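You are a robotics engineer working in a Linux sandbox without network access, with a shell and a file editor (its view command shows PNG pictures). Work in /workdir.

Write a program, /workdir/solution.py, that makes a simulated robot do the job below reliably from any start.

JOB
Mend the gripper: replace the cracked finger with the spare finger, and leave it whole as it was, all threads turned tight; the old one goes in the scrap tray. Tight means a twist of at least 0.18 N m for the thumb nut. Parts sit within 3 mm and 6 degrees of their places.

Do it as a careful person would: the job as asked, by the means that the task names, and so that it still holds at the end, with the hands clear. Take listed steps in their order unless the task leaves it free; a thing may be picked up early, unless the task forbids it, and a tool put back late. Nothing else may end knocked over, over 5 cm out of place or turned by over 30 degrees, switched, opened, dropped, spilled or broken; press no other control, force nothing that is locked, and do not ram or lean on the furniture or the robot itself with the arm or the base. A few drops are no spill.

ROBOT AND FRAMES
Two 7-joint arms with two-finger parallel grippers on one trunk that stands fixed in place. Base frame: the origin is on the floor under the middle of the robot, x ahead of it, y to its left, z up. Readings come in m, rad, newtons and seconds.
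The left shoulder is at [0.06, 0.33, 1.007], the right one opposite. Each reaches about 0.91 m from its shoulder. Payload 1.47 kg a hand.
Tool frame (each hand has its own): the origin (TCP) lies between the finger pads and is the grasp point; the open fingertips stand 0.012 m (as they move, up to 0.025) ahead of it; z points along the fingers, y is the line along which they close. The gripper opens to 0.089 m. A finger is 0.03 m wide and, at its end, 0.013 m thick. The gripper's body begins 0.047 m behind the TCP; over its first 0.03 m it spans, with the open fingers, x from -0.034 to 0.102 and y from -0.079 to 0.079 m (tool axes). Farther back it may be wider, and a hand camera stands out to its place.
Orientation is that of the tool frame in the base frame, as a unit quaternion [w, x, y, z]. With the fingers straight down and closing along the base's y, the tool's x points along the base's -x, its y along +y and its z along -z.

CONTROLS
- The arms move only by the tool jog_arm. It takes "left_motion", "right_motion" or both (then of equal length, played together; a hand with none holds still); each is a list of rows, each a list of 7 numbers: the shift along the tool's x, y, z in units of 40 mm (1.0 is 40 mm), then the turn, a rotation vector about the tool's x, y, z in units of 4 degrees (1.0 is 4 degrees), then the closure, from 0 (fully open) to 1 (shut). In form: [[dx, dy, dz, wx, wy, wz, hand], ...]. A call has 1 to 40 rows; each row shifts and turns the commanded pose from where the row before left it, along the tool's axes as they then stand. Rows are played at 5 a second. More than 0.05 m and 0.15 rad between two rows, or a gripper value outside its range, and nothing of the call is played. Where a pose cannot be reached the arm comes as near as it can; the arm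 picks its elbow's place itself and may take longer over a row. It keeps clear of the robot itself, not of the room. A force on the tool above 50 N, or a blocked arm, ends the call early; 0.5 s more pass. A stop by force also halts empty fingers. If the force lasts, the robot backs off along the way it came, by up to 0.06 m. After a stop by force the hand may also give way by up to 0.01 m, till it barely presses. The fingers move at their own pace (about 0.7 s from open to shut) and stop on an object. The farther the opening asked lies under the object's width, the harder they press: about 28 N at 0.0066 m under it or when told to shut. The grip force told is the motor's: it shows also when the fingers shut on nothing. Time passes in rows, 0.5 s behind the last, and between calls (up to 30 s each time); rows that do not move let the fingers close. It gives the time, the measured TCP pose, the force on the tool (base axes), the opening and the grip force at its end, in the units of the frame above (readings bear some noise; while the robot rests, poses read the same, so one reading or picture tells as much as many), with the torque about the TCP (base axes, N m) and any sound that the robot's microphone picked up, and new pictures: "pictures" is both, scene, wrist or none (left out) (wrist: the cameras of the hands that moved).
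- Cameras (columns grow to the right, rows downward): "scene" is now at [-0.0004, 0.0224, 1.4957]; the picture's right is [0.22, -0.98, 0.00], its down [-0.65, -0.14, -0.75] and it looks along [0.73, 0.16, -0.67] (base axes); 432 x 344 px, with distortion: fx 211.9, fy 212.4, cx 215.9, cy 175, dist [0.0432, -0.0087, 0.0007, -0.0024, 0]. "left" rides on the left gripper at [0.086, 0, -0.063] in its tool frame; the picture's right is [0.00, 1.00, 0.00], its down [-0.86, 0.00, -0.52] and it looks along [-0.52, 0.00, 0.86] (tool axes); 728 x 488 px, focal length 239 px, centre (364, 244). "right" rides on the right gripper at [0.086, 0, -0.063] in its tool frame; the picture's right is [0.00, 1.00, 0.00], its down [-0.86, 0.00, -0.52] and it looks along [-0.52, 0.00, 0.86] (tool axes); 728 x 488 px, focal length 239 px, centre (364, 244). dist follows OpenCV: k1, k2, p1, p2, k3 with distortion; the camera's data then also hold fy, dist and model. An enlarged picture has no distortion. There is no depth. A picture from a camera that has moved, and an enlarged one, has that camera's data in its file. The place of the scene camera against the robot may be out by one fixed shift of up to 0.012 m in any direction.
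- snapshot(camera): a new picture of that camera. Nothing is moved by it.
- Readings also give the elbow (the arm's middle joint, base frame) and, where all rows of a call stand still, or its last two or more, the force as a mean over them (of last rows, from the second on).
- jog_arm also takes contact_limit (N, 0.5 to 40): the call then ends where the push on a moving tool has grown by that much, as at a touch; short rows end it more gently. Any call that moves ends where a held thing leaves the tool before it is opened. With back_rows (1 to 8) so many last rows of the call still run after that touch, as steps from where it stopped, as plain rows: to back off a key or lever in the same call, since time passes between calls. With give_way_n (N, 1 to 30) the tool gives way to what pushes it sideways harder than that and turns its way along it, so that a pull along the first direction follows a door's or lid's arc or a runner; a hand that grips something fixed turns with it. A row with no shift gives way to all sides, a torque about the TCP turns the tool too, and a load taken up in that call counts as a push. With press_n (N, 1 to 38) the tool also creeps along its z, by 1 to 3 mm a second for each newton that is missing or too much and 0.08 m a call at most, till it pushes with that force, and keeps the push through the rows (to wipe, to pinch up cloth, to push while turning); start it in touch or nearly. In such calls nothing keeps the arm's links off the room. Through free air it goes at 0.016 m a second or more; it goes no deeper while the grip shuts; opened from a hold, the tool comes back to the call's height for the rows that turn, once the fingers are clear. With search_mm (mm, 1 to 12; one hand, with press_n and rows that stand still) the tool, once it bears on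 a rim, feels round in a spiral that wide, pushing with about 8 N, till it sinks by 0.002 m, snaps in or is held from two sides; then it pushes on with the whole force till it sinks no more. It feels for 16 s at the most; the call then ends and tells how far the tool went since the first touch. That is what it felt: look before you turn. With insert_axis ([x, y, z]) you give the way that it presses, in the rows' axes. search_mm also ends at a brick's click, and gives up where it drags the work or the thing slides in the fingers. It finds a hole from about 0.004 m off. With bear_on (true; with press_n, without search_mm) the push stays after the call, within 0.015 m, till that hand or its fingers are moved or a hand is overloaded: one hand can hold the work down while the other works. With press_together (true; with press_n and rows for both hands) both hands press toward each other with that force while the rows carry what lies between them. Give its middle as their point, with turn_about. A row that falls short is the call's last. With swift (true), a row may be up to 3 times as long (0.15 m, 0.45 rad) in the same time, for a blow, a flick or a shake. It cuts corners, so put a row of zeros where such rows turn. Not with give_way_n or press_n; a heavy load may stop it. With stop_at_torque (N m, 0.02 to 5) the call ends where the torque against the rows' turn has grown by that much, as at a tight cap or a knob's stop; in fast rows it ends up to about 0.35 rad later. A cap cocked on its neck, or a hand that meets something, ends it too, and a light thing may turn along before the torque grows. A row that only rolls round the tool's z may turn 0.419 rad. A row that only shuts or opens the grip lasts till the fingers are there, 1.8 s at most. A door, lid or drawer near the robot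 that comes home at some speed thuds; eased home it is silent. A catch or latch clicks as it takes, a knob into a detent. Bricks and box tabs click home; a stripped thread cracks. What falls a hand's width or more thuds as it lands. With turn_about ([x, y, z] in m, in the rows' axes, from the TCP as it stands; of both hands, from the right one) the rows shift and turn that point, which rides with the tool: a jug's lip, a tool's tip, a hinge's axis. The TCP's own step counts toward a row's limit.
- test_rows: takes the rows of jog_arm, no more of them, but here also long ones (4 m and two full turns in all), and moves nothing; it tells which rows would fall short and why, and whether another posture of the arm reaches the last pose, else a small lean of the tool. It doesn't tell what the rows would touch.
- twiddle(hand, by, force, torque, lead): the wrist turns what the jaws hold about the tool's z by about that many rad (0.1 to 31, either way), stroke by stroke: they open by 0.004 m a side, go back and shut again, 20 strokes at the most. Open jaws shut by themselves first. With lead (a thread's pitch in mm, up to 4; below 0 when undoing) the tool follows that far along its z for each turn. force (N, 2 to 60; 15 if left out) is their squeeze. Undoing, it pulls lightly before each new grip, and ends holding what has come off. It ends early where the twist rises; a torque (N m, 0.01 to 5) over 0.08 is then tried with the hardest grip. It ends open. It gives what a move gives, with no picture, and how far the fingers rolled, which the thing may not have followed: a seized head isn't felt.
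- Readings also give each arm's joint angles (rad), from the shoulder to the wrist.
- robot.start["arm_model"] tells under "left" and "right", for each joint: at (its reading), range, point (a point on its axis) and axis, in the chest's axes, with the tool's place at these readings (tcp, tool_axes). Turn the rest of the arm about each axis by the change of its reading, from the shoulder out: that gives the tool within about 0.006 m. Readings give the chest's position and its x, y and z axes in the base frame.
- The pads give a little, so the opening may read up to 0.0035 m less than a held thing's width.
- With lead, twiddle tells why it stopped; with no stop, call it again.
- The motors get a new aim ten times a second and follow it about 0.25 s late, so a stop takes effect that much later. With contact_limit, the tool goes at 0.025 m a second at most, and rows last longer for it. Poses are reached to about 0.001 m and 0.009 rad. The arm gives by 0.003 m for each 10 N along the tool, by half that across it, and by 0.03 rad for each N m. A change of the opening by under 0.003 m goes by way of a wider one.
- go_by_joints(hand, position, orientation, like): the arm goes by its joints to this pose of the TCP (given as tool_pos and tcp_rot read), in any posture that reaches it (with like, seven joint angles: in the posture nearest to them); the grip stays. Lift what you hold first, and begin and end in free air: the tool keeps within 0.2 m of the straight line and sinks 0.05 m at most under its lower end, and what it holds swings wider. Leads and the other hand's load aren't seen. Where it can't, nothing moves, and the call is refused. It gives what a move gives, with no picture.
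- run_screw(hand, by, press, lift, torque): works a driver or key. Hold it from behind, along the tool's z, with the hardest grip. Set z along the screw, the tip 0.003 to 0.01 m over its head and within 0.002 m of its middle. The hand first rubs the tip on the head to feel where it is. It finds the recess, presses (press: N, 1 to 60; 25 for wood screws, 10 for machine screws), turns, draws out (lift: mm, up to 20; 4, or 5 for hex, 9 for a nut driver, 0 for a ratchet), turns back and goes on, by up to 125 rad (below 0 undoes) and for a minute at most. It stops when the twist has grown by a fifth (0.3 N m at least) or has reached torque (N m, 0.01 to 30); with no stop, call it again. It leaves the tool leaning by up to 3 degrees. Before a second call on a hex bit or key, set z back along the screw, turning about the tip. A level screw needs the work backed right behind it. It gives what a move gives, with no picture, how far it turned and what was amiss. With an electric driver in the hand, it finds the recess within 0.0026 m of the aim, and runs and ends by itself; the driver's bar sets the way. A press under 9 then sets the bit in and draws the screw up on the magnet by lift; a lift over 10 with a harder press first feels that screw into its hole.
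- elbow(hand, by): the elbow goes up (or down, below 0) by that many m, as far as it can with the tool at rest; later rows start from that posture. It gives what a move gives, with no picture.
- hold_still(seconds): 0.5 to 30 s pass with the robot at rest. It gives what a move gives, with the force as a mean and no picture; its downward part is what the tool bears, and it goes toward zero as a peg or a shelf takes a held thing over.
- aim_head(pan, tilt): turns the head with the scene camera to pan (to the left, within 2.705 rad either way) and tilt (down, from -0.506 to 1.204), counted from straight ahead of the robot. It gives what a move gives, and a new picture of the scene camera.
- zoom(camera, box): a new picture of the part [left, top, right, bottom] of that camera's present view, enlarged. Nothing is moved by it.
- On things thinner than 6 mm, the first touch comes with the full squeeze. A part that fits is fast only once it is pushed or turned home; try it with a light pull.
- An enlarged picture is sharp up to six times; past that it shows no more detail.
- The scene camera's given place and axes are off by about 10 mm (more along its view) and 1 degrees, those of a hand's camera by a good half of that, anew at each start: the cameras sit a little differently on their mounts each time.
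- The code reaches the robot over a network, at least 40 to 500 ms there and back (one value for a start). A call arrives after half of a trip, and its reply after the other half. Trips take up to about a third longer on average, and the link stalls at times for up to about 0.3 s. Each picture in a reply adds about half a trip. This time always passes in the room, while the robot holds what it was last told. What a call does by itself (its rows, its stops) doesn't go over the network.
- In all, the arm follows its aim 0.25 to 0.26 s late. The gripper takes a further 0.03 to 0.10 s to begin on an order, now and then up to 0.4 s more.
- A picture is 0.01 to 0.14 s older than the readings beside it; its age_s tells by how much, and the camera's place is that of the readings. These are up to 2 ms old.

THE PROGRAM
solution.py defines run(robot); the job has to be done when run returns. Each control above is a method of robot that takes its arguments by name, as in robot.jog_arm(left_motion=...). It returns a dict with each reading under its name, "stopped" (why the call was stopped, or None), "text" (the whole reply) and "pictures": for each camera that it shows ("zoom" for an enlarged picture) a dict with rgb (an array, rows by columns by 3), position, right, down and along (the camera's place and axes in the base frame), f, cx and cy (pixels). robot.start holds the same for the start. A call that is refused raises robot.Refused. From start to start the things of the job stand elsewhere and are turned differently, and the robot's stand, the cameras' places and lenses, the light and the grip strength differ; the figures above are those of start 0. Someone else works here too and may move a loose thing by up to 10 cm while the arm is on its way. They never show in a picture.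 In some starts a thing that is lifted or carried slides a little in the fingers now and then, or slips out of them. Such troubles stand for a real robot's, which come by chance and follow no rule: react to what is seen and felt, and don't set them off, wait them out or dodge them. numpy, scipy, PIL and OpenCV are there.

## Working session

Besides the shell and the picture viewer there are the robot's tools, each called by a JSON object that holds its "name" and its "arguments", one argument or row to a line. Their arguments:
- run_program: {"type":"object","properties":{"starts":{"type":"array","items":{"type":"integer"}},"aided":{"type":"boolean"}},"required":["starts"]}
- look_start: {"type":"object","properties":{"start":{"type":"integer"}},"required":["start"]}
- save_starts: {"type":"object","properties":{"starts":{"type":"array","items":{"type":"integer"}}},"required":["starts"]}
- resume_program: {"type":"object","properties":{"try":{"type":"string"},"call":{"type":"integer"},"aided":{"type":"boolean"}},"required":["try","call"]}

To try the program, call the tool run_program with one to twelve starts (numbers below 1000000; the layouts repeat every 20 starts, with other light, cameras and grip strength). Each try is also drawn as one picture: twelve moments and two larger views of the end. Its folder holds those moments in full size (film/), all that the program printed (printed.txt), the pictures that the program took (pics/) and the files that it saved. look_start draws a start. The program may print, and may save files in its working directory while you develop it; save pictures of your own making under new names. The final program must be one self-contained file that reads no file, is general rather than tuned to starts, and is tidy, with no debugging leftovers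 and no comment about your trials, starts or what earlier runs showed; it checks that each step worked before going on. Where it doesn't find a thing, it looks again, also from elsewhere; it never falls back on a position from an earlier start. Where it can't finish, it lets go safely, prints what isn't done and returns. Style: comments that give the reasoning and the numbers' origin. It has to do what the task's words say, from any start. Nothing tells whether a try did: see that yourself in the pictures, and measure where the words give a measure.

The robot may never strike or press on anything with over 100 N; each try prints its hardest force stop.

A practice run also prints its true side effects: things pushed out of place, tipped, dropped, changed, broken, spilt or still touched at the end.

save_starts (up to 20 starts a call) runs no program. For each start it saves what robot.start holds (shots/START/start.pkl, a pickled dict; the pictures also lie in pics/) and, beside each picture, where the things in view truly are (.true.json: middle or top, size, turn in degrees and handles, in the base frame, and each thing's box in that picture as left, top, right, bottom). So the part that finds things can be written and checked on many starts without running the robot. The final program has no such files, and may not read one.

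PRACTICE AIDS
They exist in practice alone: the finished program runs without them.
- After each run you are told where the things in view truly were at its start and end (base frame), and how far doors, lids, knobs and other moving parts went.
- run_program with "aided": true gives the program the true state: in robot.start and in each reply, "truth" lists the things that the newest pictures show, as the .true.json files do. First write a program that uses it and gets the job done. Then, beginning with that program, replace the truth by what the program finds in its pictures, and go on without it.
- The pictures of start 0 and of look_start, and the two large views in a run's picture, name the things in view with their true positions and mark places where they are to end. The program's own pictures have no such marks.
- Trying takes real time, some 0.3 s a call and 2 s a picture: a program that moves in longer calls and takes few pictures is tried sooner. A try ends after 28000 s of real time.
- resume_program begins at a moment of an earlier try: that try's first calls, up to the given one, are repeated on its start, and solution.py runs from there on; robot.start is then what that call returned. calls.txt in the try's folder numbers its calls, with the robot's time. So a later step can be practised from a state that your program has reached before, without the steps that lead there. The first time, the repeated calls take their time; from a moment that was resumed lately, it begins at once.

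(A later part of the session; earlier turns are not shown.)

```bash
cd /workdir && wc -l src/*.py && cat build.sh && cat src/70_job.py
```

```text
  109 src/10_geometry.py
  249 src/20_shapes.py
  164 src/30_edges.py
   87 src/35_search.py
  170 src/40_arm.py
   53 src/50_terrain.py
  304 src/60_bench.py
  408 src/70_job.py
 1544 total
#!/bin/sh
cd /workdir; cat src/*.py > core.py
if [ "$1" = final ]; then cp core.py solution.py; else cat core.py devtail.py > solution.py; fi
python3 -c "import solution" && wc -l core.py


# ---------------------------------------------------------------- the job

# Where a part may be taken. ASIDE is met anywhere below the fixture, BENCH only upright and in the open.
ASIDE, BENCH, TRAY, STUD = "aside", "on the bench", "in the scrap tray", "on the stud"
DETOUR = 3.0  # the cost of setting a part down on the way, to grip it anew or with the other hand
TIGHT = 0.28  # N m: half as much again as the 0.18 asked for


def held_as(part, tool):
    """The part's pose in the tool frame, once the pads have squared it up."""
    hold = tool.inverse() @ part.pose
    closing = hold.R[1]  # in the part's axes; a ring's spin cannot be seen, so it is counted from the hand
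    hold = hold.nudged((0, 0, 0, 0, 0, part.round * np.arctan2(closing[0], -closing[1])))
    face = hold.R[:, np.abs(hold.R[1]).argmax()]
    pinch = Pose((0, 0, tip_reach(0.02) - 0.005))
    return pinch @ Pose(np.zeros(3), rot(swing(face, (0, np.sign(face[1]), 0)))) @ pinch.inverse() @ hold


def righted(part, hold):
    """How a part held like this is best set down: a cost, and its pose over a point of the bench.

    If the hand cannot lean far enough to bring it upright, it is let go as near to that as may be.
    It then tips onto its next face, and the next grip takes it further.
    """
    turn, options = swing(-UP, hold.R[:, 2]), []
    most = FREE_SLANT if unit(turn)[1] > 0.7 else MAX_SLANT  # it cannot lean far to its camera's side
    for slant in np.minimum(np.linalg.norm(turn), np.linspace(most, FREE_SLANT, 4)):
        pose = part.lying(rot(swing(hold.R.T @ rot(slant * unit(turn)) @ -UP, UP)))
        drop = max(0.0, 0.001 - (pose @ hold.inverse())(hand_body(0.03))[:, 2].min())
        options.append((6 * pose.tilt + 120 * drop, pose.shifted(drop * UP)))
    return min(options, key=lambda option: option[0])


class Job(Bench):
    """The steps of the repair."""

    # -- planning

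    def pinches(self, arm, part):
        """Where the part may be pinched: (cost, a level frame there with y along the closing line, the width)."""
        axis = part.pose.R[:, 2 if part.round else 0]
        flat = abs(part.pose.R[2, 2]) > 0.8
        if part.round and flat:
            yaws = arm.bearing(part.pose.p) + np.arange(-2, 2.1, 0.4)
        else:
            yaws = np.arctan2(axis[1], axis[0]) + np.array([0, np.pi])
        for (rank, (point, width)), yaw in itertools.product(enumerate(part.grips), yaws):
            yield 0.6 * rank, level(part.pose(point), yaw), width if part.round or flat else part.height

    def grasps(self, arm, part):
        """Ways to grip the part: (cost, (arm, tool pose, the part's width))."""
        body = part.pose(part.body)
        for cost, pinch, width in self.pinches(arm, part):
            underside = body[np.linalg.norm(body - pinch.p, axis=1) < 0.02, 2].min()
            for lean, aside in itertools.product((0, 0.2, -0.2, 0.4, -0.4), (0, 0.005, -0.005, 0.01, -0.01)):
                # The fingertips pass the pinch point by 0.01 or till their corner is 0.002 over the part's
                # underside; by less if something low lies beside it.
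                tips = pinch @ downward(np.zeros(3), 0, lean) @ Pose((aside, 0, 0))
                deepest = min(0.01, (tips.p[2] - 0.015 * abs(np.sin(lean)) - underside - 0.002) / np.cos(lean))
                for depth in np.arange(deepest, 0.005 * abs(np.sin(part.pose.tilt)) - 0.002, -0.003):
                    tool = tips @ Pose((0, 0, depth - tip_reach(width)))
                    total = cost + 3 * abs(lean) + 40 * abs(aside) + 100 * max(deepest - depth, 0.004 - depth)
                    total += arm.strain(tool.shifted(0.025 * UP)) + 0.3 * min(1.0, sum(arm.pose.apart(tool)))
                    if part.round and self.on_stud(part.pose):
                        total += abs(wrap(tool.yaw - self.stud.yaw))
                    yield total, (arm, tool, width)

    def places(self, part, hold, goal):
        """Poses in which the part may be set down, with their costs."""
        if goal == STUD:
            # Held far from its hole, a finger would pivot between the pads instead of sliding on.
            if abs(hold.inverse()((0, 0, 0.02))[0]) < 0.045:
                for turn in (0, 0.4, -0.4, np.pi) if part.round else (0,):
                    yield min(abs(turn), 0.5), self.seat(part).nudged((0, 0, 0, 0, 0, turn))
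        elif goal == TRAY:
            turns = np.add.outer((0, np.pi), (0, 0.25, -0.25, 0.5, -0.5)).ravel()
            for x, y, turn in itertools.product((0, 0.012, -0.012), (0, 0.012, -0.012, 0.024, -0.024), turns):
                middle = self.tray.pose.nudged((x, y, 0.004, 0, 0, turn))
                yield 10 * np.hypot(x, y) + 0.3 * abs(np.sin(turn)), middle @ part.lying(np.eye(3))
        else:
            # Near by, on the stud's side of the fixture, and handy for the arm that takes the part on.
            taker = self.nearest_arm(self.tray.pose.p if part is self.old else self.stud.p)
            _, attitude = righted(part, hold)
            turns = np.arange(-2, 2.1, 0.4) if part.round else np.arange(-np.pi, np.pi, np.pi / 8)
            for x, y in itertools.product(np.arange(-0.1, 0.061, 0.02), np.arange(-0.3, 0.301, 0.02)):
                point = self.fixture.pose((x, y, 0))
                cost = 3 * np.linalg.norm((point - part.pose(part.middle))[:2]) + 4 * max(0.0, -0.05 - x) + (y * self.side < 0)
                for turn in turns:
                    yaw = taker.bearing(point) + turn
                    onward = taker.strain(downward(point + 0.06 * UP, yaw - turn * part.round))
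                    yield cost + onward, level(point, yaw) @ attitude

    def plan_place(self, arm, part, hold, goal, terrain):
        """The best tool pose for setting the part down, and its cost; None if there is none."""
        hand = hand_body(round(part.grips[0][1] + 0.014, 3))
        to_tool = hold.inverse()

        def extra_cost(place):
            tool = place @ to_tool
            cost = arm.strain(tool.shifted(0.025 * UP))
            if goal in (STUD, TRAY):
                cost += tool.slant if tool.slant < FREE_SLANT else np.inf
            if goal != STUD and cost < np.inf:
                cost += terrain.crowding(place(part.body), (0.004, 0.008, 0.014) if goal == TRAY else (0.02, 0.03, 0.045))
            return cost + terrain.crowding(tool(hand[hand[:, 2] < 0.015] if goal == STUD else hand)) if cost < np.inf else cost

        place, cost = cheapest(self.places(part, hold, goal), extra_cost)
        return place and place @ to_tool, cost

    def plan_grasp(self, part, goal):
        """The grip that best serves to take the part to its goal: arm, tool pose, width and opening; or None."""
        terrain = self.terrain(but=part)

        def room(tool, width):
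            """The fingers' opening, wide if there is room for that, and what it costs."""
            options = [(0.0, width + 0.016), (0.5, width + 0.007)]
            return cheapest(options, lambda opening: terrain.crowding(tool(hand_body(round(opening, 3)))))

        def extra_cost(grasp):
            arm, tool, width = grasp
            cost, hold = room(tool, width)[1], held_as(part, tool)
            if cost < np.inf and part.pose.tilt > FREE_SLANT:
                cost += righted(part, hold)[0]
            elif cost < np.inf and goal in (STUD, TRAY):
                cost += min(DETOUR, self.plan_place(arm, part, hold, goal, terrain)[1])
            return cost

        arms = [self.nearest_arm(self.stud.p)] if part.round and self.on_stud(part.pose) else self.arms
        grasp, _ = cheapest([option for arm in arms for option in self.grasps(arm, part)], extra_cost)
        return grasp and (*grasp, room(*grasp[1:])[0])

    def drags(self, part, terrain):
        """Ways to drag the part under the shut fingertips: (cost, (arm, tool pose, shift))."""
        body = part.pose(part.body)
        for (point, _), shift in itertools.product(part.grips, 0.03 * spokes(8) @ self.stud.R.T):
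            point = part.pose(point)
            point[2] = body[np.linalg.norm(body - point, axis=1) < 0.015, 2].max()
            cost = sum(np.mean(terrain.depths(body + far * shift, margin) > 0.005) * weight
                       for far, margin, weight in ((0.3, 0, 10), (1, 0, 10), (1, 0.02, 2), (1, 0.04, 2)))
            offsets = ((0, 0), (0.009, 0), (-0.009, 0), (0.017, 0), (-0.017, 0), (0, 0.008), (0, -0.008))
            for arm, turn, (x, y) in itertools.product(self.arms, range(4), offsets):
                tool = downward(point, self.stud.yaw + turn * np.pi / 2) @ Pose((x, y, -tip_reach(0)))
                yield cost + arm.strain(tool) + 40 * np.hypot(x, y), (arm, tool, shift)

    # -- picking and placing

    def pick(self, part, goal):
        """Grips the part and lifts it clear. Returns the arm that holds it, or None."""
        grasp = self.plan_grasp(part, goal)
        if grasp is None:
            self.drag_out(part)
            return None
        arm, tool, width, opening = grasp
        grip, tilt = level(part.pose.p, part.pose.yaw).inverse() @ tool, part.pose.tilt
        if not arm.calibrated:
            self.overlook(arm, tool.p)
        self.go(arm, tool.shifted(0.015 * UP), opening)
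        if self.on_stud(part.pose):
            self.align(arm)
        self.find(part, arm)
        tool = level(part.pose.p, part.pose.yaw) @ grip
        if not arm.is_over(tool, 0.005, 0.12) or abs(part.pose.tilt - tilt) > 0.15:  # it has been moved: plan anew
            return None

        start = arm.pose
        if not arm.lower(tool):
            if arm.pose.p[2] - tool.p[2] > 0.004:  # it came down on something
                arm.missed.append(tool)
                arm.move(arm.raised(start.p[2] - arm.pose.p[2]))
                return None
            arm.move(arm.raised(0.0015))
            tool = arm.pose
        if arm.grip(part, held_as(part, tool), width):
            if self.lift(arm):
                return arm
            arm.feel(tool)
        arm.missed.append(tool)
        arm.set_fingers(opening)
        self.clear(arm)
        return None

    def drag_out(self, part):
        """Draws a part that has fallen too close to something toward the open, with a light press."""
        terrain = self.terrain(but=part)
        drag, _ = cheapest(self.drags(part, terrain), lambda drag: terrain.crowding(
            np.vstack([drag[1](hand_body(0)) + far * drag[2] for far in (0, 0.5, 1)])))
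        if drag is None:
            raise Trouble(f"the {part.name} lies where no hand can get at it")
        arm, tool, shift = drag
        self.go(arm, tool.shifted(0.015 * UP), 0.002)
        self.align(arm)
        arm.lower(tool.shifted(0.001 * UP))
        arm.move(arm.pose, arm.pose, arm.pose.shifted(shift), step=0.003, press_n=6)
        part.pose = part.pose.shifted(shift)
        self.clear(arm)
        arm.set_fingers(0.06)
        self.find(part, arm)

    def lift(self, arm):
        """Draws the held part off its stud, or out from under the fixture's fingers. Tells whether it came."""
        part, terrain = arm.part, self.terrain(but=arm.part)
        body = part.pose(part.body)
        if self.on_stud(part.pose):  # over a shorter way the arm's own give would hide a nut that is still caught
            above = arm.raised(max(0.011, self.stud.p[2] + STUD_TOP + 0.004 - body[:, 2].min()))
            return arm.feel(above) and above.p[2] - arm.pose.p[2] < 0.006
        if terrain.depth(body, 0.004) > 0.035:
            both = np.vstack([body, arm.pose(hand_body(round(arm.opening, 3)))]) + 0.003 * UP
            shifts = [(far, self.stud.R @ way * far) for far in (0.01, 0.02, 0.03, 0.045, 0.07) for way in spokes(8)]
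            shift, _ = cheapest(shifts, lambda shift: terrain.crowding(both + shift, (0.006,)))
            if shift is not None:
                arm.feel(arm.raised(0.003), arm.raised(0.003).shifted(shift))
        return arm.feel(arm.raised(0.008))

    def place(self, arm, goal):
        """Sets the held part down, lets go of it, and looks how it lies."""
        part = arm.part
        if not (self.deliver(arm, goal) or goal in (STUD, TRAY) and self.deliver(arm, BENCH)):
            arm.missed.append(arm.pose)  # this grip serves for no place: the part goes straight down
            arm.feel(arm.raised(self.stud.p[2] - (arm.pose @ arm.hold)(part.body)[:, 2].min()))
        part.pose = arm.pose @ arm.hold
        arm.set_fingers(arm.opening + 0.014)
        self.clear(arm)
        if self.on_stud(part.pose):
            self.align(arm)
        self.find(part, arm)
        if goal == TRAY:
            self.spot(arm, self.tray, self.tray.pose.p, 0.12)

    def deliver(self, arm, goal):
        """Carries the held part to its goal and lowers it there. Tells whether this grip allowed that."""
        part = arm.part
        for attempt in range(14):
            seen, exact = self.inspect(arm), goal in (STUD, TRAY)
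            tool, cost = self.plan_place(arm, part, arm.hold, goal, (self.terrain if exact else self.parking)(but=part))
            if tool is None or (exact and cost >= DETOUR) or (goal == STUD and not seen):
                break
            # Every move lands anew within about 1 mm, and the chamfers take up about as much.
            if attempt and arm.is_over(tool, *((0.0025, 0.03) if goal == STUD else (0.01, 0.15))):
                if self.set_down(arm, tool, goal):
                    return True
                if goal != STUD:
                    arm.missed.append(tool)
                self.lift(arm)
                continue
            self.go(arm, tool)
            if goal == STUD:
                self.align(arm)
            elif goal == TRAY and attempt < 3:
                self.find(self.tray, arm)
            else:
                self.review(arm)
        return False

    def set_down(self, arm, tool, goal):
        """Lowers the held part to this tool pose. Tells whether it got there."""
        height = (tool @ arm.hold).p[2]

        def gap():
            if goal == STUD:
                self.align(arm)
                self.inspect(arm)
            return (arm.pose @ arm.hold).p[2] - height

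        arm.lower(tool.shifted(-0.002 * (goal == STUD) * UP))
        left = gap()
        if goal == STUD and arm.part is self.spare and 0.004 < left < 0.012:  # on the dowel, which leaves less play
            arm.wiggle_down()
            left = gap()
        return left < 0.004

    def lies(self, part, goal):
        """Whether the part, as last seen, is at its goal."""
        body = part.pose(part.body)
        if goal == ASIDE:
            return body[:, 2].min() - self.stud.p[2] < 0.02
        if goal == BENCH:
            return part.pose.tilt < 0.1 and self.parking(but=part).crowding(body, (0.01,)) == 0
        if goal == TRAY:
            return np.all(np.abs(self.tray.pose.inverse()(body)) < (0.074, 0.054, 0.028))
        # Until it is clamped, a finger tips forward by 5 degrees and its hole stands 0.003 high.
        offset = self.seat(part).inverse() @ part.pose
        return (self.on_stud(part.pose) and offset.p[2] < 0.0045 and offset.tilt < 0.14
                and (part.round or abs(offset.yaw) < 0.06))

    def bring(self, part, goal):
        """Takes the part to its goal, fetching it anew as often as it is moved or slips."""
        for _ in range(16):
            if self.lies(part, goal):
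                return
            try:
                arm = self.unscrew() if part is self.nut and self.on_stud(part.pose) else self.pick(part, goal)
                if arm:
                    self.place(arm, goal)
            except Slipped as slip:
                print(f"Searching, as {slip}.")
                self.recover(part, slip.arm)
        raise Trouble(f"the {part.name} could not be put {goal}")

    def recover(self, part, arm):
        part.pose = arm.pose @ arm.hold
        if self.on_stud(part.pose):
            part.pose = self.seat(part)
        arm.set_fingers(0.005)  # till they have opened, every move would be stopped for the lost part
        self.clear(arm)
        arm.set_fingers(0.06)
        self.find(part, arm)

    # -- the thread

    def nut_rise(self, arm):
        """Brings the hand over the nut and measures how far that stands over its tight place."""
        self.go(arm, downward(self.nut.pose((0, 0, 0.045)), self.stud.yaw), 0.042)
        guess = self.stud.shifted((NUT_SEAT + THREAD / 2) * UP)
        for _ in range(3):
            self.align(arm)
            pose = self.measure(arm, self.nut, [(guess, guess, (0.0004, 0.0004, 0.007, 0.02, 0.02, 0))])
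            if pose:
                rise = pose((0, 0, self.nut.height))[2] - self.nut.height - self.stud.p[2] - NUT_SEAT
                self.nut.pose = self.stud.shifted((NUT_SEAT + rise) * UP)
                return rise
            arm.move(arm.raised(0.01))
        raise Trouble("the thumb nut is not seen on its stud")

    def straddle_nut(self, arm):
        """Lowers the fingers over the nut's whole height, so that it cannot work out of them."""
        tool = downward(self.nut.pose((0, 0, tip_reach(0.026))), self.stud.yaw)
        arm.lower(tool)
        return held_as(self.nut, tool)

    def unscrew(self):
        """Undoes the nut, measuring its height every few turns. Returns the arm that holds it free."""
        arm = self.nearest_arm(self.stud.p)
        for _ in range(10):
            left = THREAD - self.nut_rise(arm)
            hold = self.straddle_nut(arm)
            if left > 0.0005:
                arm.twiddle(-min(15, 2 * np.pi * left / PITCH), 0.5)
                if arm.opening > 0.03:  # else it has come off and is still held
                    continue
            # The thread's last turn only lets go of a nut that is drawn up while it is turned.
            if arm.grip(self.nut, hold, 0.026):
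                for turn in (-0.7, -0.7, -0.7, 0):
                    if self.lift(arm):
                        return arm
                    arm.move(arm.pose.nudged((0, 0, -0.0008, 0, 0, turn)))
            arm.set_fingers(0.042)
        raise Trouble("the thumb nut does not come undone")

    def tighten(self):
        """Runs the nut down until it stands at its tight height and has twice in a row borne the twist."""
        arm, borne = self.nearest_arm(self.stud.p), 0
        for _ in range(10):
            rise = self.nut_rise(arm)
            if borne >= 2 and rise < 0.0006:
                return
            self.straddle_nut(arm)
            stopped = arm.twiddle(min(15, 2 * np.pi * max(0.0, rise) / PITCH + 6), TIGHT)
            borne = borne + 1 if "rose to the torque" in stopped else 0
        raise Trouble("the thumb nut could not be turned tight")

    # -- all of it

    def survey(self):
        self.find_fixture()
        for thing in (self.tray, self.spare):
            self.find(thing, next(arm for arm in self.arms if not arm.resting))

    def fit_spare(self):
        """Nut and collar, if they fell under the old finger, are fetched out before the new one covers them."""
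        self.bring(self.nut, BENCH)
        self.bring(self.collar, BENCH)
        self.bring(self.spare, STUD)

    def steps(self):
        return [("find the gripper, the scrap tray and the spare finger", self.survey),
                ("take the thumb nut off", lambda: self.bring(self.nut, ASIDE)),
                ("take the collar off", lambda: self.bring(self.collar, ASIDE)),
                ("put the cracked finger in the scrap tray", lambda: self.bring(self.old, TRAY)),
                ("fit the spare finger", self.fit_spare),
                ("put the collar on", lambda: self.bring(self.collar, STUD)),
                ("put the thumb nut on", lambda: self.bring(self.nut, STUD)),
                ("turn the thumb nut tight", self.tighten)]

    def stand_back(self):
        """Sets down what a hand still holds and takes both hands clear."""
        for arm in self.arms:
            for step in ([lambda: self.place(arm, BENCH)] if arm.part else []) + [lambda: self.rest(arm)]:
                try:
                    step()
                except (Trouble, Slipped, self.robot.Refused) as why:
                    print(f"The {arm.side} hand could not stand back as planned: {why}")


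def run(robot):
    job = Job(robot)
    for arm in job.arms:
        arm.calibrate()
    steps = job.steps()
    try:
        while steps:
            steps[0][1]()
            steps.pop(0)
        print("The gripper is mended.")
    except (Trouble, robot.Refused) as why:
        print(f"Stopped, as {why}. Not done: {'; '.join(name for name, _ in steps)}.")
    job.stand_back()
```

```bash
cd /workdir && cat src/10_geometry.py src/20_shapes.py
```

```text
"""Mends the gripper on the bench: the cracked finger comes off, the spare finger goes on.

The order is the leaflet's: thumb nut off, collar off, cracked finger into the scrap tray,
spare finger over stud and dowel, collar on, thumb nut on and tight.

Things are found by sliding their known outline over a picture and are then measured by
fitting it to the edges of an enlarged one. Every part is looked at just before it is
gripped, again in the hand before it is set down, and once more when it has been let go,
so a part that was moved, has slid or has dropped is simply found and fetched again.
Lengths are in m, angles in rad, forces in N.
"""
import functools
import itertools

import cv2
import numpy as np
from scipy import ndimage
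from scipy.spatial.transform import Rotation

UP = np.array([0.0, 0.0, 1.0])


class Trouble(Exception):
    """A step could not be done; the text says why."""


class Slipped(Exception):
    """The held part has left the fingers of this arm."""

    def __init__(self, arm):
        super().__init__(f"the {arm.part.name} slipped out")
        self.arm, arm.part = arm, None


# ---------------------------------------------------------------- poses

def rot(vector):
    return cv2.Rodrigues(np.array(vector, float))[0]


def unit(vector):
    return np.asarray(vector) / (np.linalg.norm(vector) + 1e-12)


def wrap(angle):
    return (angle + np.pi) % (2 * np.pi) - np.pi


def turn_between(start, end):
    """The rotation vector, in the axes start, that turns them into the axes end."""
    return Rotation.from_matrix(start.T @ end).as_rotvec()


def swing(start, end):
    """The shortest rotation vector that turns one direction into another."""
    axis = np.cross(start, end)
    return unit(axis) * np.arctan2(np.linalg.norm(axis), np.dot(start, end))


class Pose:
    """Place p and axes R of a frame; pose(points) carries points out of that frame."""

    def __init__(self, p, R=None):
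        self.p = np.array(p, float)
        self.R = np.eye(3) if R is None else np.array(R, float)

    def __call__(self, points):
        return np.asarray(points, float) @ self.R.T + self.p

    def __matmul__(self, other):
        return Pose(self(other.p), self.R @ other.R)

    def inverse(self):
        return Pose(-self.R.T @ self.p, self.R.T)

    def shifted(self, by):
        return Pose(self.p + by, self.R)

    def nudged(self, step):
        """Shifted by step[:3] and turned by step[3:], both in the frame's own axes."""
        return self @ Pose(step[:3], rot(step[3:]))

    def apart(self, other):
        """Distance and angle to another pose."""
        return np.linalg.norm(other.p - self.p), np.linalg.norm(turn_between(self.R, other.R))

    @property
    def yaw(self):
        return float(np.arctan2(self.R[1, 0], self.R[0, 0]))

    @property
    def tilt(self):
        """How far z is from pointing up: 0 for a part that lies upright."""
        return float(np.arccos(np.clip(self.R[2, 2], -1, 1)))

    @property
    def slant(self):
        """How far z is from pointing down: 0 for a hand with its fingers straight down."""
        return np.pi - self.tilt


def level(p, yaw=0.0):
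    """The pose of a thing that lies flat."""
    return Pose(p, rot(yaw * UP))


def downward(p, yaw, lean=0.0):
    """A tool that points down, its camera's side toward yaw; lean swings the fingers to that side."""
    return Pose(p, rot(yaw * UP) @ np.diag([1.0, -1.0, -1.0]) @ rot([0, lean, 0]))


# ---------------------------------------------------------------- shapes
# The sizes are those of the gripper on the bench and of its parts, measured in pictures.
# An outline is a list of edge samples. Each is four vectors: its place, its direction, and two
# normals that must both face the camera for the edge to show (zeros: it always shows).

ALWAYS = np.zeros(3)


def edge(points, directions, first=ALWAYS, second=ALWAYS):
    return np.stack(np.broadcast_arrays(points, directions, first, second), axis=1)


def crease(points, directions, first, second):
    """An edge between two faces with these normals: it shows when either of them does."""
    return np.vstack([edge(points, directions, first), edge(points, directions, -first, second)])


def line(start, end, gap):
    """Points and direction of a straight edge."""
    span = np.subtract(end, start)
    return np.linspace(start, end, max(2, round(np.linalg.norm(span) / gap))), unit(span)


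def spokes(count, first=0.0):
    angle = (np.arange(count) + first) * 2 * np.pi / count
    return np.column_stack([np.cos(angle), np.sin(angle), np.zeros(count)])


def circle(centre, radius, count):
    """Points and directions of a level circle."""
    return centre + radius * spokes(count), np.cross(UP, spokes(count))


def oblong(centre, half_x, half_y, corner, gap):
    """The four sides of a level rectangle, without its corners."""
    sides = []
    for sign in (-1, 1):
        sides += [edge(*line((corner - half_x, sign * half_y, 0), (half_x - corner, sign * half_y, 0), gap)),
                  edge(*line((sign * half_x, corner - half_y, 0), (sign * half_x, half_y - corner, 0), gap))]
    return carried(np.vstack(sides), Pose(centre))


def drum(radius, low, high):
    """The edges of an upright cylinder: two chamfered rims, and the flanks where it turns from view."""
    edges = [crease(*circle(z * UP, radius - 0.00035, 56), face, spokes(56)) for z, face in ((low, -UP), (high, UP))]
    for z, side in itertools.product(np.arange(low + 0.0015, high - 0.001, 0.0015), (-0.5, 0.5)):
        edges.append(edge(z * UP + radius * spokes(36), UP, spokes(36, side), -spokes(36, -side)))
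    return np.vstack(edges)


def block(corners, gaps):
    """The edges of a box; gaps is their samples' spacing along x, y and z (None: those do not show)."""
    axes, edges = np.eye(3), []
    for k, i, j in ((0, 2, 1), (1, 2, 0), (2, 1, 0)):
        for a, b in itertools.product((0, 1), (0, 1)) if gaps[k] else ():
            ends = corners + np.outer((0.002, -0.002), axes[k])
            ends[:, i], ends[:, j] = corners[a, i], corners[b, j]
            edges.append(crease(*line(*ends, gaps[k]), (2 * a - 1) * axes[i], (2 * b - 1) * axes[j]))
    return np.vstack(edges)


def carried(outline, pose):
    outline = outline @ pose.R.T
    outline[:, 0] += pose.p
    return outline


def facing(outline, eye):
    """The samples of an outline that its own body does not hide from this point."""
    return outline[np.all(np.einsum("nkj,nj->nk", outline[:, 2:], eye - outline[:, 0]) >= 0, axis=1)]


def box(x, y, z):
    """A box from three ranges, as its lowest and its highest corner."""
    return np.sort([x, y, z]).T


def lattice(corners, gap):
    """Points that fill a box."""
    ticks = [np.linspace(low, high, 1 + int(np.ceil((high - low) / gap))) for low, high in corners.T]
    return np.stack(np.meshgrid(*ticks), axis=-1).reshape(-1, 3)


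class Thing:
    """A thing's form in its own frame (origin on its underside, z up) and where it was last seen.

    spots are points that show its colour, boxes the room it takes. grips are the points at which
    it may be gripped, each with its width there. rests are the tilts about x at which it can lie.
    """

    def __init__(self, name, outline, spots, boxes, grips=(), rests=(0.0,), is_round=False):
        self.name, self.outline, self.spots, self.boxes = name, outline, spots, boxes
        self.grips, self.rests, self.round = grips, rests, is_round
        self.height = max(corners[1, 2] for corners in boxes)
        self.body = outline[:, 0] if is_round else np.vstack([lattice(corners, 0.005) for corners in boxes])
        self.middle = (self.body.min(axis=0) + self.body.max(axis=0)) / 2
        self.pose = None

    def lying(self, R, point=np.zeros(3)):
        """The pose with these axes in which its middle is over the point and it touches that height."""
        x, y, _ = R @ self.middle
        return Pose(point - (x, y, (self.body @ R[2]).min()), R)

    def edges(self, pose):
        """Its outline at this pose, less the edges along the ground: they drown in its shadow."""
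        outline = carried(self.outline, pose)
        return outline[outline[:, 0, 2] > pose(self.body)[:, 2].min() + 0.0015]

    def attitudes(self, tilt, pitch=0.0):
        """All turns about the vertical at this tilt and pitch, so close that its ends move by 3 mm."""
        count = 1 if self.round and abs(np.sin(tilt)) < 0.1 else round(np.pi * np.ptp(self.body[:, 0]) / 0.003)
        R = rot((0, pitch, 0)) @ rot((tilt, 0, 0))
        return [self.lying(rot(yaw * UP) @ R) for yaw in np.arange(count) * 2 * np.pi / count]

    def settled(self, R):
        """The axes that it comes to rest with when let go with these."""
        up = R[2]
        side = unit(up * (self.round, 1, 0) + (0, 1e-9, 0))
        rest = max((np.sin(tilt) * side + np.cos(tilt) * UP for tilt in self.rests), key=lambda rest: rest @ up)
        return R @ rot(swing(rest, up))


def holes(x, radius, height, count):
    """The chamfers at both ends of a hole through a part."""
    return [edge(*circle((x, 0, z), radius, count), face) for z, face in ((0, -UP), (height, UP))]


def ring(name, colour, radius, low, high, rests, hub=()):
    outline = np.vstack([drum(radius, low, high), *holes(0, 0.00415, high, 24), *hub])
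    middle = (low + high) / 2 * UP
    spots = [(colour, point) for point in middle + 0.009 * spokes(8)]
    return Thing(name, outline, spots, [box((-radius, radius), (-radius, radius), (0, high))],
                 grips=[(middle, 2 * radius)], rests=rests, is_round=True)


def collar():
    return ring("collar", "grey", 0.01135, 0, 0.008, rests=(0, np.pi / 2))


def thumb_nut():
    """A knurled head on a hub. It can lie upright, on its head, on its side, or on both rims."""
    hub = [edge(*circle(np.zeros(3), 0.0081, 36), -UP)]
    return ring("thumb nut", "brass", 0.013, 0.006, 0.018, rests=(0, np.pi, np.pi / 2, 0.93), hub=hub)


def finger(name, colour):
    """A finger: the origin lies under the stud's hole, the padded tip at -x. Its two faces are alike.

    The first grip is close to its centre of mass, clear of the stud and of the black pads.
    """
    outline = [block(box((-0.0848, 0.0119), (-0.0099, 0.0099), (0.0002, 0.0118)), (0.003, 0.001, 0.001)),
               block(box((-0.083, -0.053), (-0.0129, 0.0129), (0.001, 0.011)), (0.003, None, None)),
               *holes(0, 0.0043, 0.012, 20), *(carried(hole, Pose(0.001 * UP)) for hole in holes(-0.024, 0.00285, 0.01, 16))]
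    for y in (-0.0129, 0.0129):  # where a pad ends shows only on a finger that lies on its side
        outline.append(edge(*line((-0.053, y, 0.002), (-0.053, y, 0.01), 0.001), (0, y, 0.013), (0, y, -0.013)))
    spots = [(colour, (x, 0, 0.006)) for x in (0.007, -0.009, -0.015, -0.034, -0.042, -0.05, -0.065, -0.077)]
    spots += [("black", (x, y, 0.009)) for x in (-0.06, -0.076) for y in (-0.0117, 0.0117)]
    boxes = [box((-0.052, 0.012), (-0.01, 0.01), (0, 0.012)), box((-0.085, -0.052), (-0.013, 0.013), (0, 0.012))]
    grips = [(np.array([x, 0, 0.006]), width) for x, width in ((-0.029, 0.020), (-0.068, 0.026), (-0.003, 0.020))]
    return Thing(name, np.vstack(outline), spots, boxes, grips, rests=(0, np.pi / 2))


def tray():
    """The scrap tray: the origin lies under its middle, the long sides run along x."""
    spots = [("red", (x, y, 0.016)) for x in (-0.06, -0.02, 0.02, 0.06) for y in (-0.04, 0, 0.04)]
    boxes = [box((-0.075, 0.075), (-0.055, 0.055), (0, 0.004))]
    for sign in (-1, 1):
        boxes += [box((sign * 0.069, sign * 0.075), (-0.055, 0.055), (0, 0.028)),
                  box((-0.075, 0.075), (sign * 0.049, sign * 0.055), (0, 0.028))]
    return Thing("scrap tray", oblong((0, 0, 0.0275), 0.074, 0.054, 0.012, 0.005), spots, boxes)


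# The gripper to be mended is called the fixture here, to tell it from the robot's own. Its origin
# lies on the bench midway between the two studs; x points from its fingers to its body.
STUD_Y = 0.036
FINGER_SEAT, COLLAR_SEAT, NUT_SEAT = 0.048, 0.060, 0.068  # the undersides of the parts on a stud
STUD_TOP = 0.076
THREAD = 0.006  # the nut's travel from tight to free
PITCH = 0.001   # M6


def fixture(sides):
    """The fixture with its finger, collar and nut on these sides (1: left, -1: right)."""
    outline = [oblong((0.06, 0, 0.0562), 0.0101, 0.0251, 0.001, 0.002)]  # the white label
    spots = []
    boxes = [box((-0.012, 0.132), (-0.085, 0.085), (0, 0.0075)),  # plate
             box((0.013, 0.03), (-0.056, 0.056), (0, 0.042)),     # rail
             box((0.03, 0.087), (-0.06, 0.06), (0, 0.056)),       # body
             box((0.087, 0.132), (-0.028, 0.028), (0, 0.066))]    # flange
    for sign in (-1, 1):
        y = sign * STUD_Y
        outline += [edge(*circle((0.073, sign * 0.045, 0.0706), 0.005, 16)),  # air fitting
                    edge(*circle((0, sign * 0.073, 0.01), 0.005, 12)),        # screw
                    edge(*line((-0.008, sign * 0.085, 0.0075), (0.06, sign * 0.085, 0.0075), 0.006)),
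                    edge(*line((-0.012, sign * 0.06, 0.0075), (-0.012, sign * 0.082, 0.0075), 0.004))]
        spots.append(("blue", (0.073, sign * 0.045, 0.0706)))
        boxes += [box((0.068, 0.078), (sign * 0.04, sign * 0.05), (0, 0.0706)),
                  box((-0.038, 0.03), (y - 0.0115, y + 0.0115), (0, FINGER_SEAT)),  # carrier
                  box((-0.003, 0.003), (y - 0.003, y + 0.003), (0, STUD_TOP))]
        if sign in sides:
            nut, bar = thumb_nut(), finger("", "")
            nut_top, bar_top = (facing(part.outline, 100 * UP) for part in (nut, bar))
            outline += [carried(nut_top[nut_top[:, 0, 2] > 0.017], Pose((0, y, NUT_SEAT))),
                        carried(bar_top[(bar_top[:, 0, 0] < -0.018) & (bar_top[:, 0, 2] > 0.01)][::2], Pose((0, y, FINGER_SEAT)))]
            spots += [("brass", point) for point in (0, y, NUT_SEAT + nut.height) + 0.008 * spokes(4)]
            boxes += [corners + (0, y, FINGER_SEAT) for corners in bar.boxes]
            boxes.append(box((-0.013, 0.013), (y - 0.013, y + 0.013), (COLLAR_SEAT, NUT_SEAT + nut.height)))
    return Thing("gripper", np.vstack(outline), spots, boxes)


# The robot's own hand, in its tool frame.
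WIDEST = 0.0889
PALM = box((-0.04, 0.04), (-0.05, 0.05), (-0.15, -0.047))


def tip_reach(opening):
    """How far the fingertips stand ahead of the TCP: they swing forward as they close."""
    return 0.025 - 0.0125 * np.clip((opening - 0.03) / 0.059, 0, 1) ** 2


def finger_boxes(opening):
    """The two fingers, each thin at its tip and wider at its links."""
    tip, half = tip_reach(opening), opening / 2
    return [box((-x, x), (sign * half, sign * (half + thick)), (tip - back, tip - front))
            for x, thick, front, back in ((0.016, 0.013, 0, 0.04), (0.018, 0.025, 0.037, 0.05), (0.02, 0.037, 0.047, 0.1))
            for sign in (-1, 1)]


@functools.lru_cache(maxsize=None)
def hand_body(opening):
    """Points of the fingers, the palm, the camera and the wrist."""
    camera = box((0.04, 0.104), (-0.026, 0.026), (-0.09, -0.047))
    wrist = box((-0.11, 0.06), (-0.06, 0.06), (-0.3, -0.19))
    return np.vstack([*(lattice(corners, 0.006) for corners in finger_boxes(opening)),
                      lattice(PALM, 0.012), lattice(camera, 0.012), lattice(wrist, 0.03)])


def pad_outline():
    """Edges of the fully open fingers that the hand's camera sees."""
    edges = []
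    for sign in (-1, 1):
        inner, outer = sign * 0.0444, sign * 0.05155
        edges += [line((-0.010, inner, 0.01097), (0.011, inner, 0.01097), 0.001),
                  line((-0.0141, inner, -0.022), (-0.0141, inner, 0.007), 0.001),
                  line((0.016, outer, -0.002), (0.016, outer, 0.010), 0.0006),
                  line((0.016, sign * 0.0479, 0.01019), (0.016, sign * 0.0514, 0.01019), 0.0005)]
    return np.vstack([edge(*piece) for piece in edges])
```

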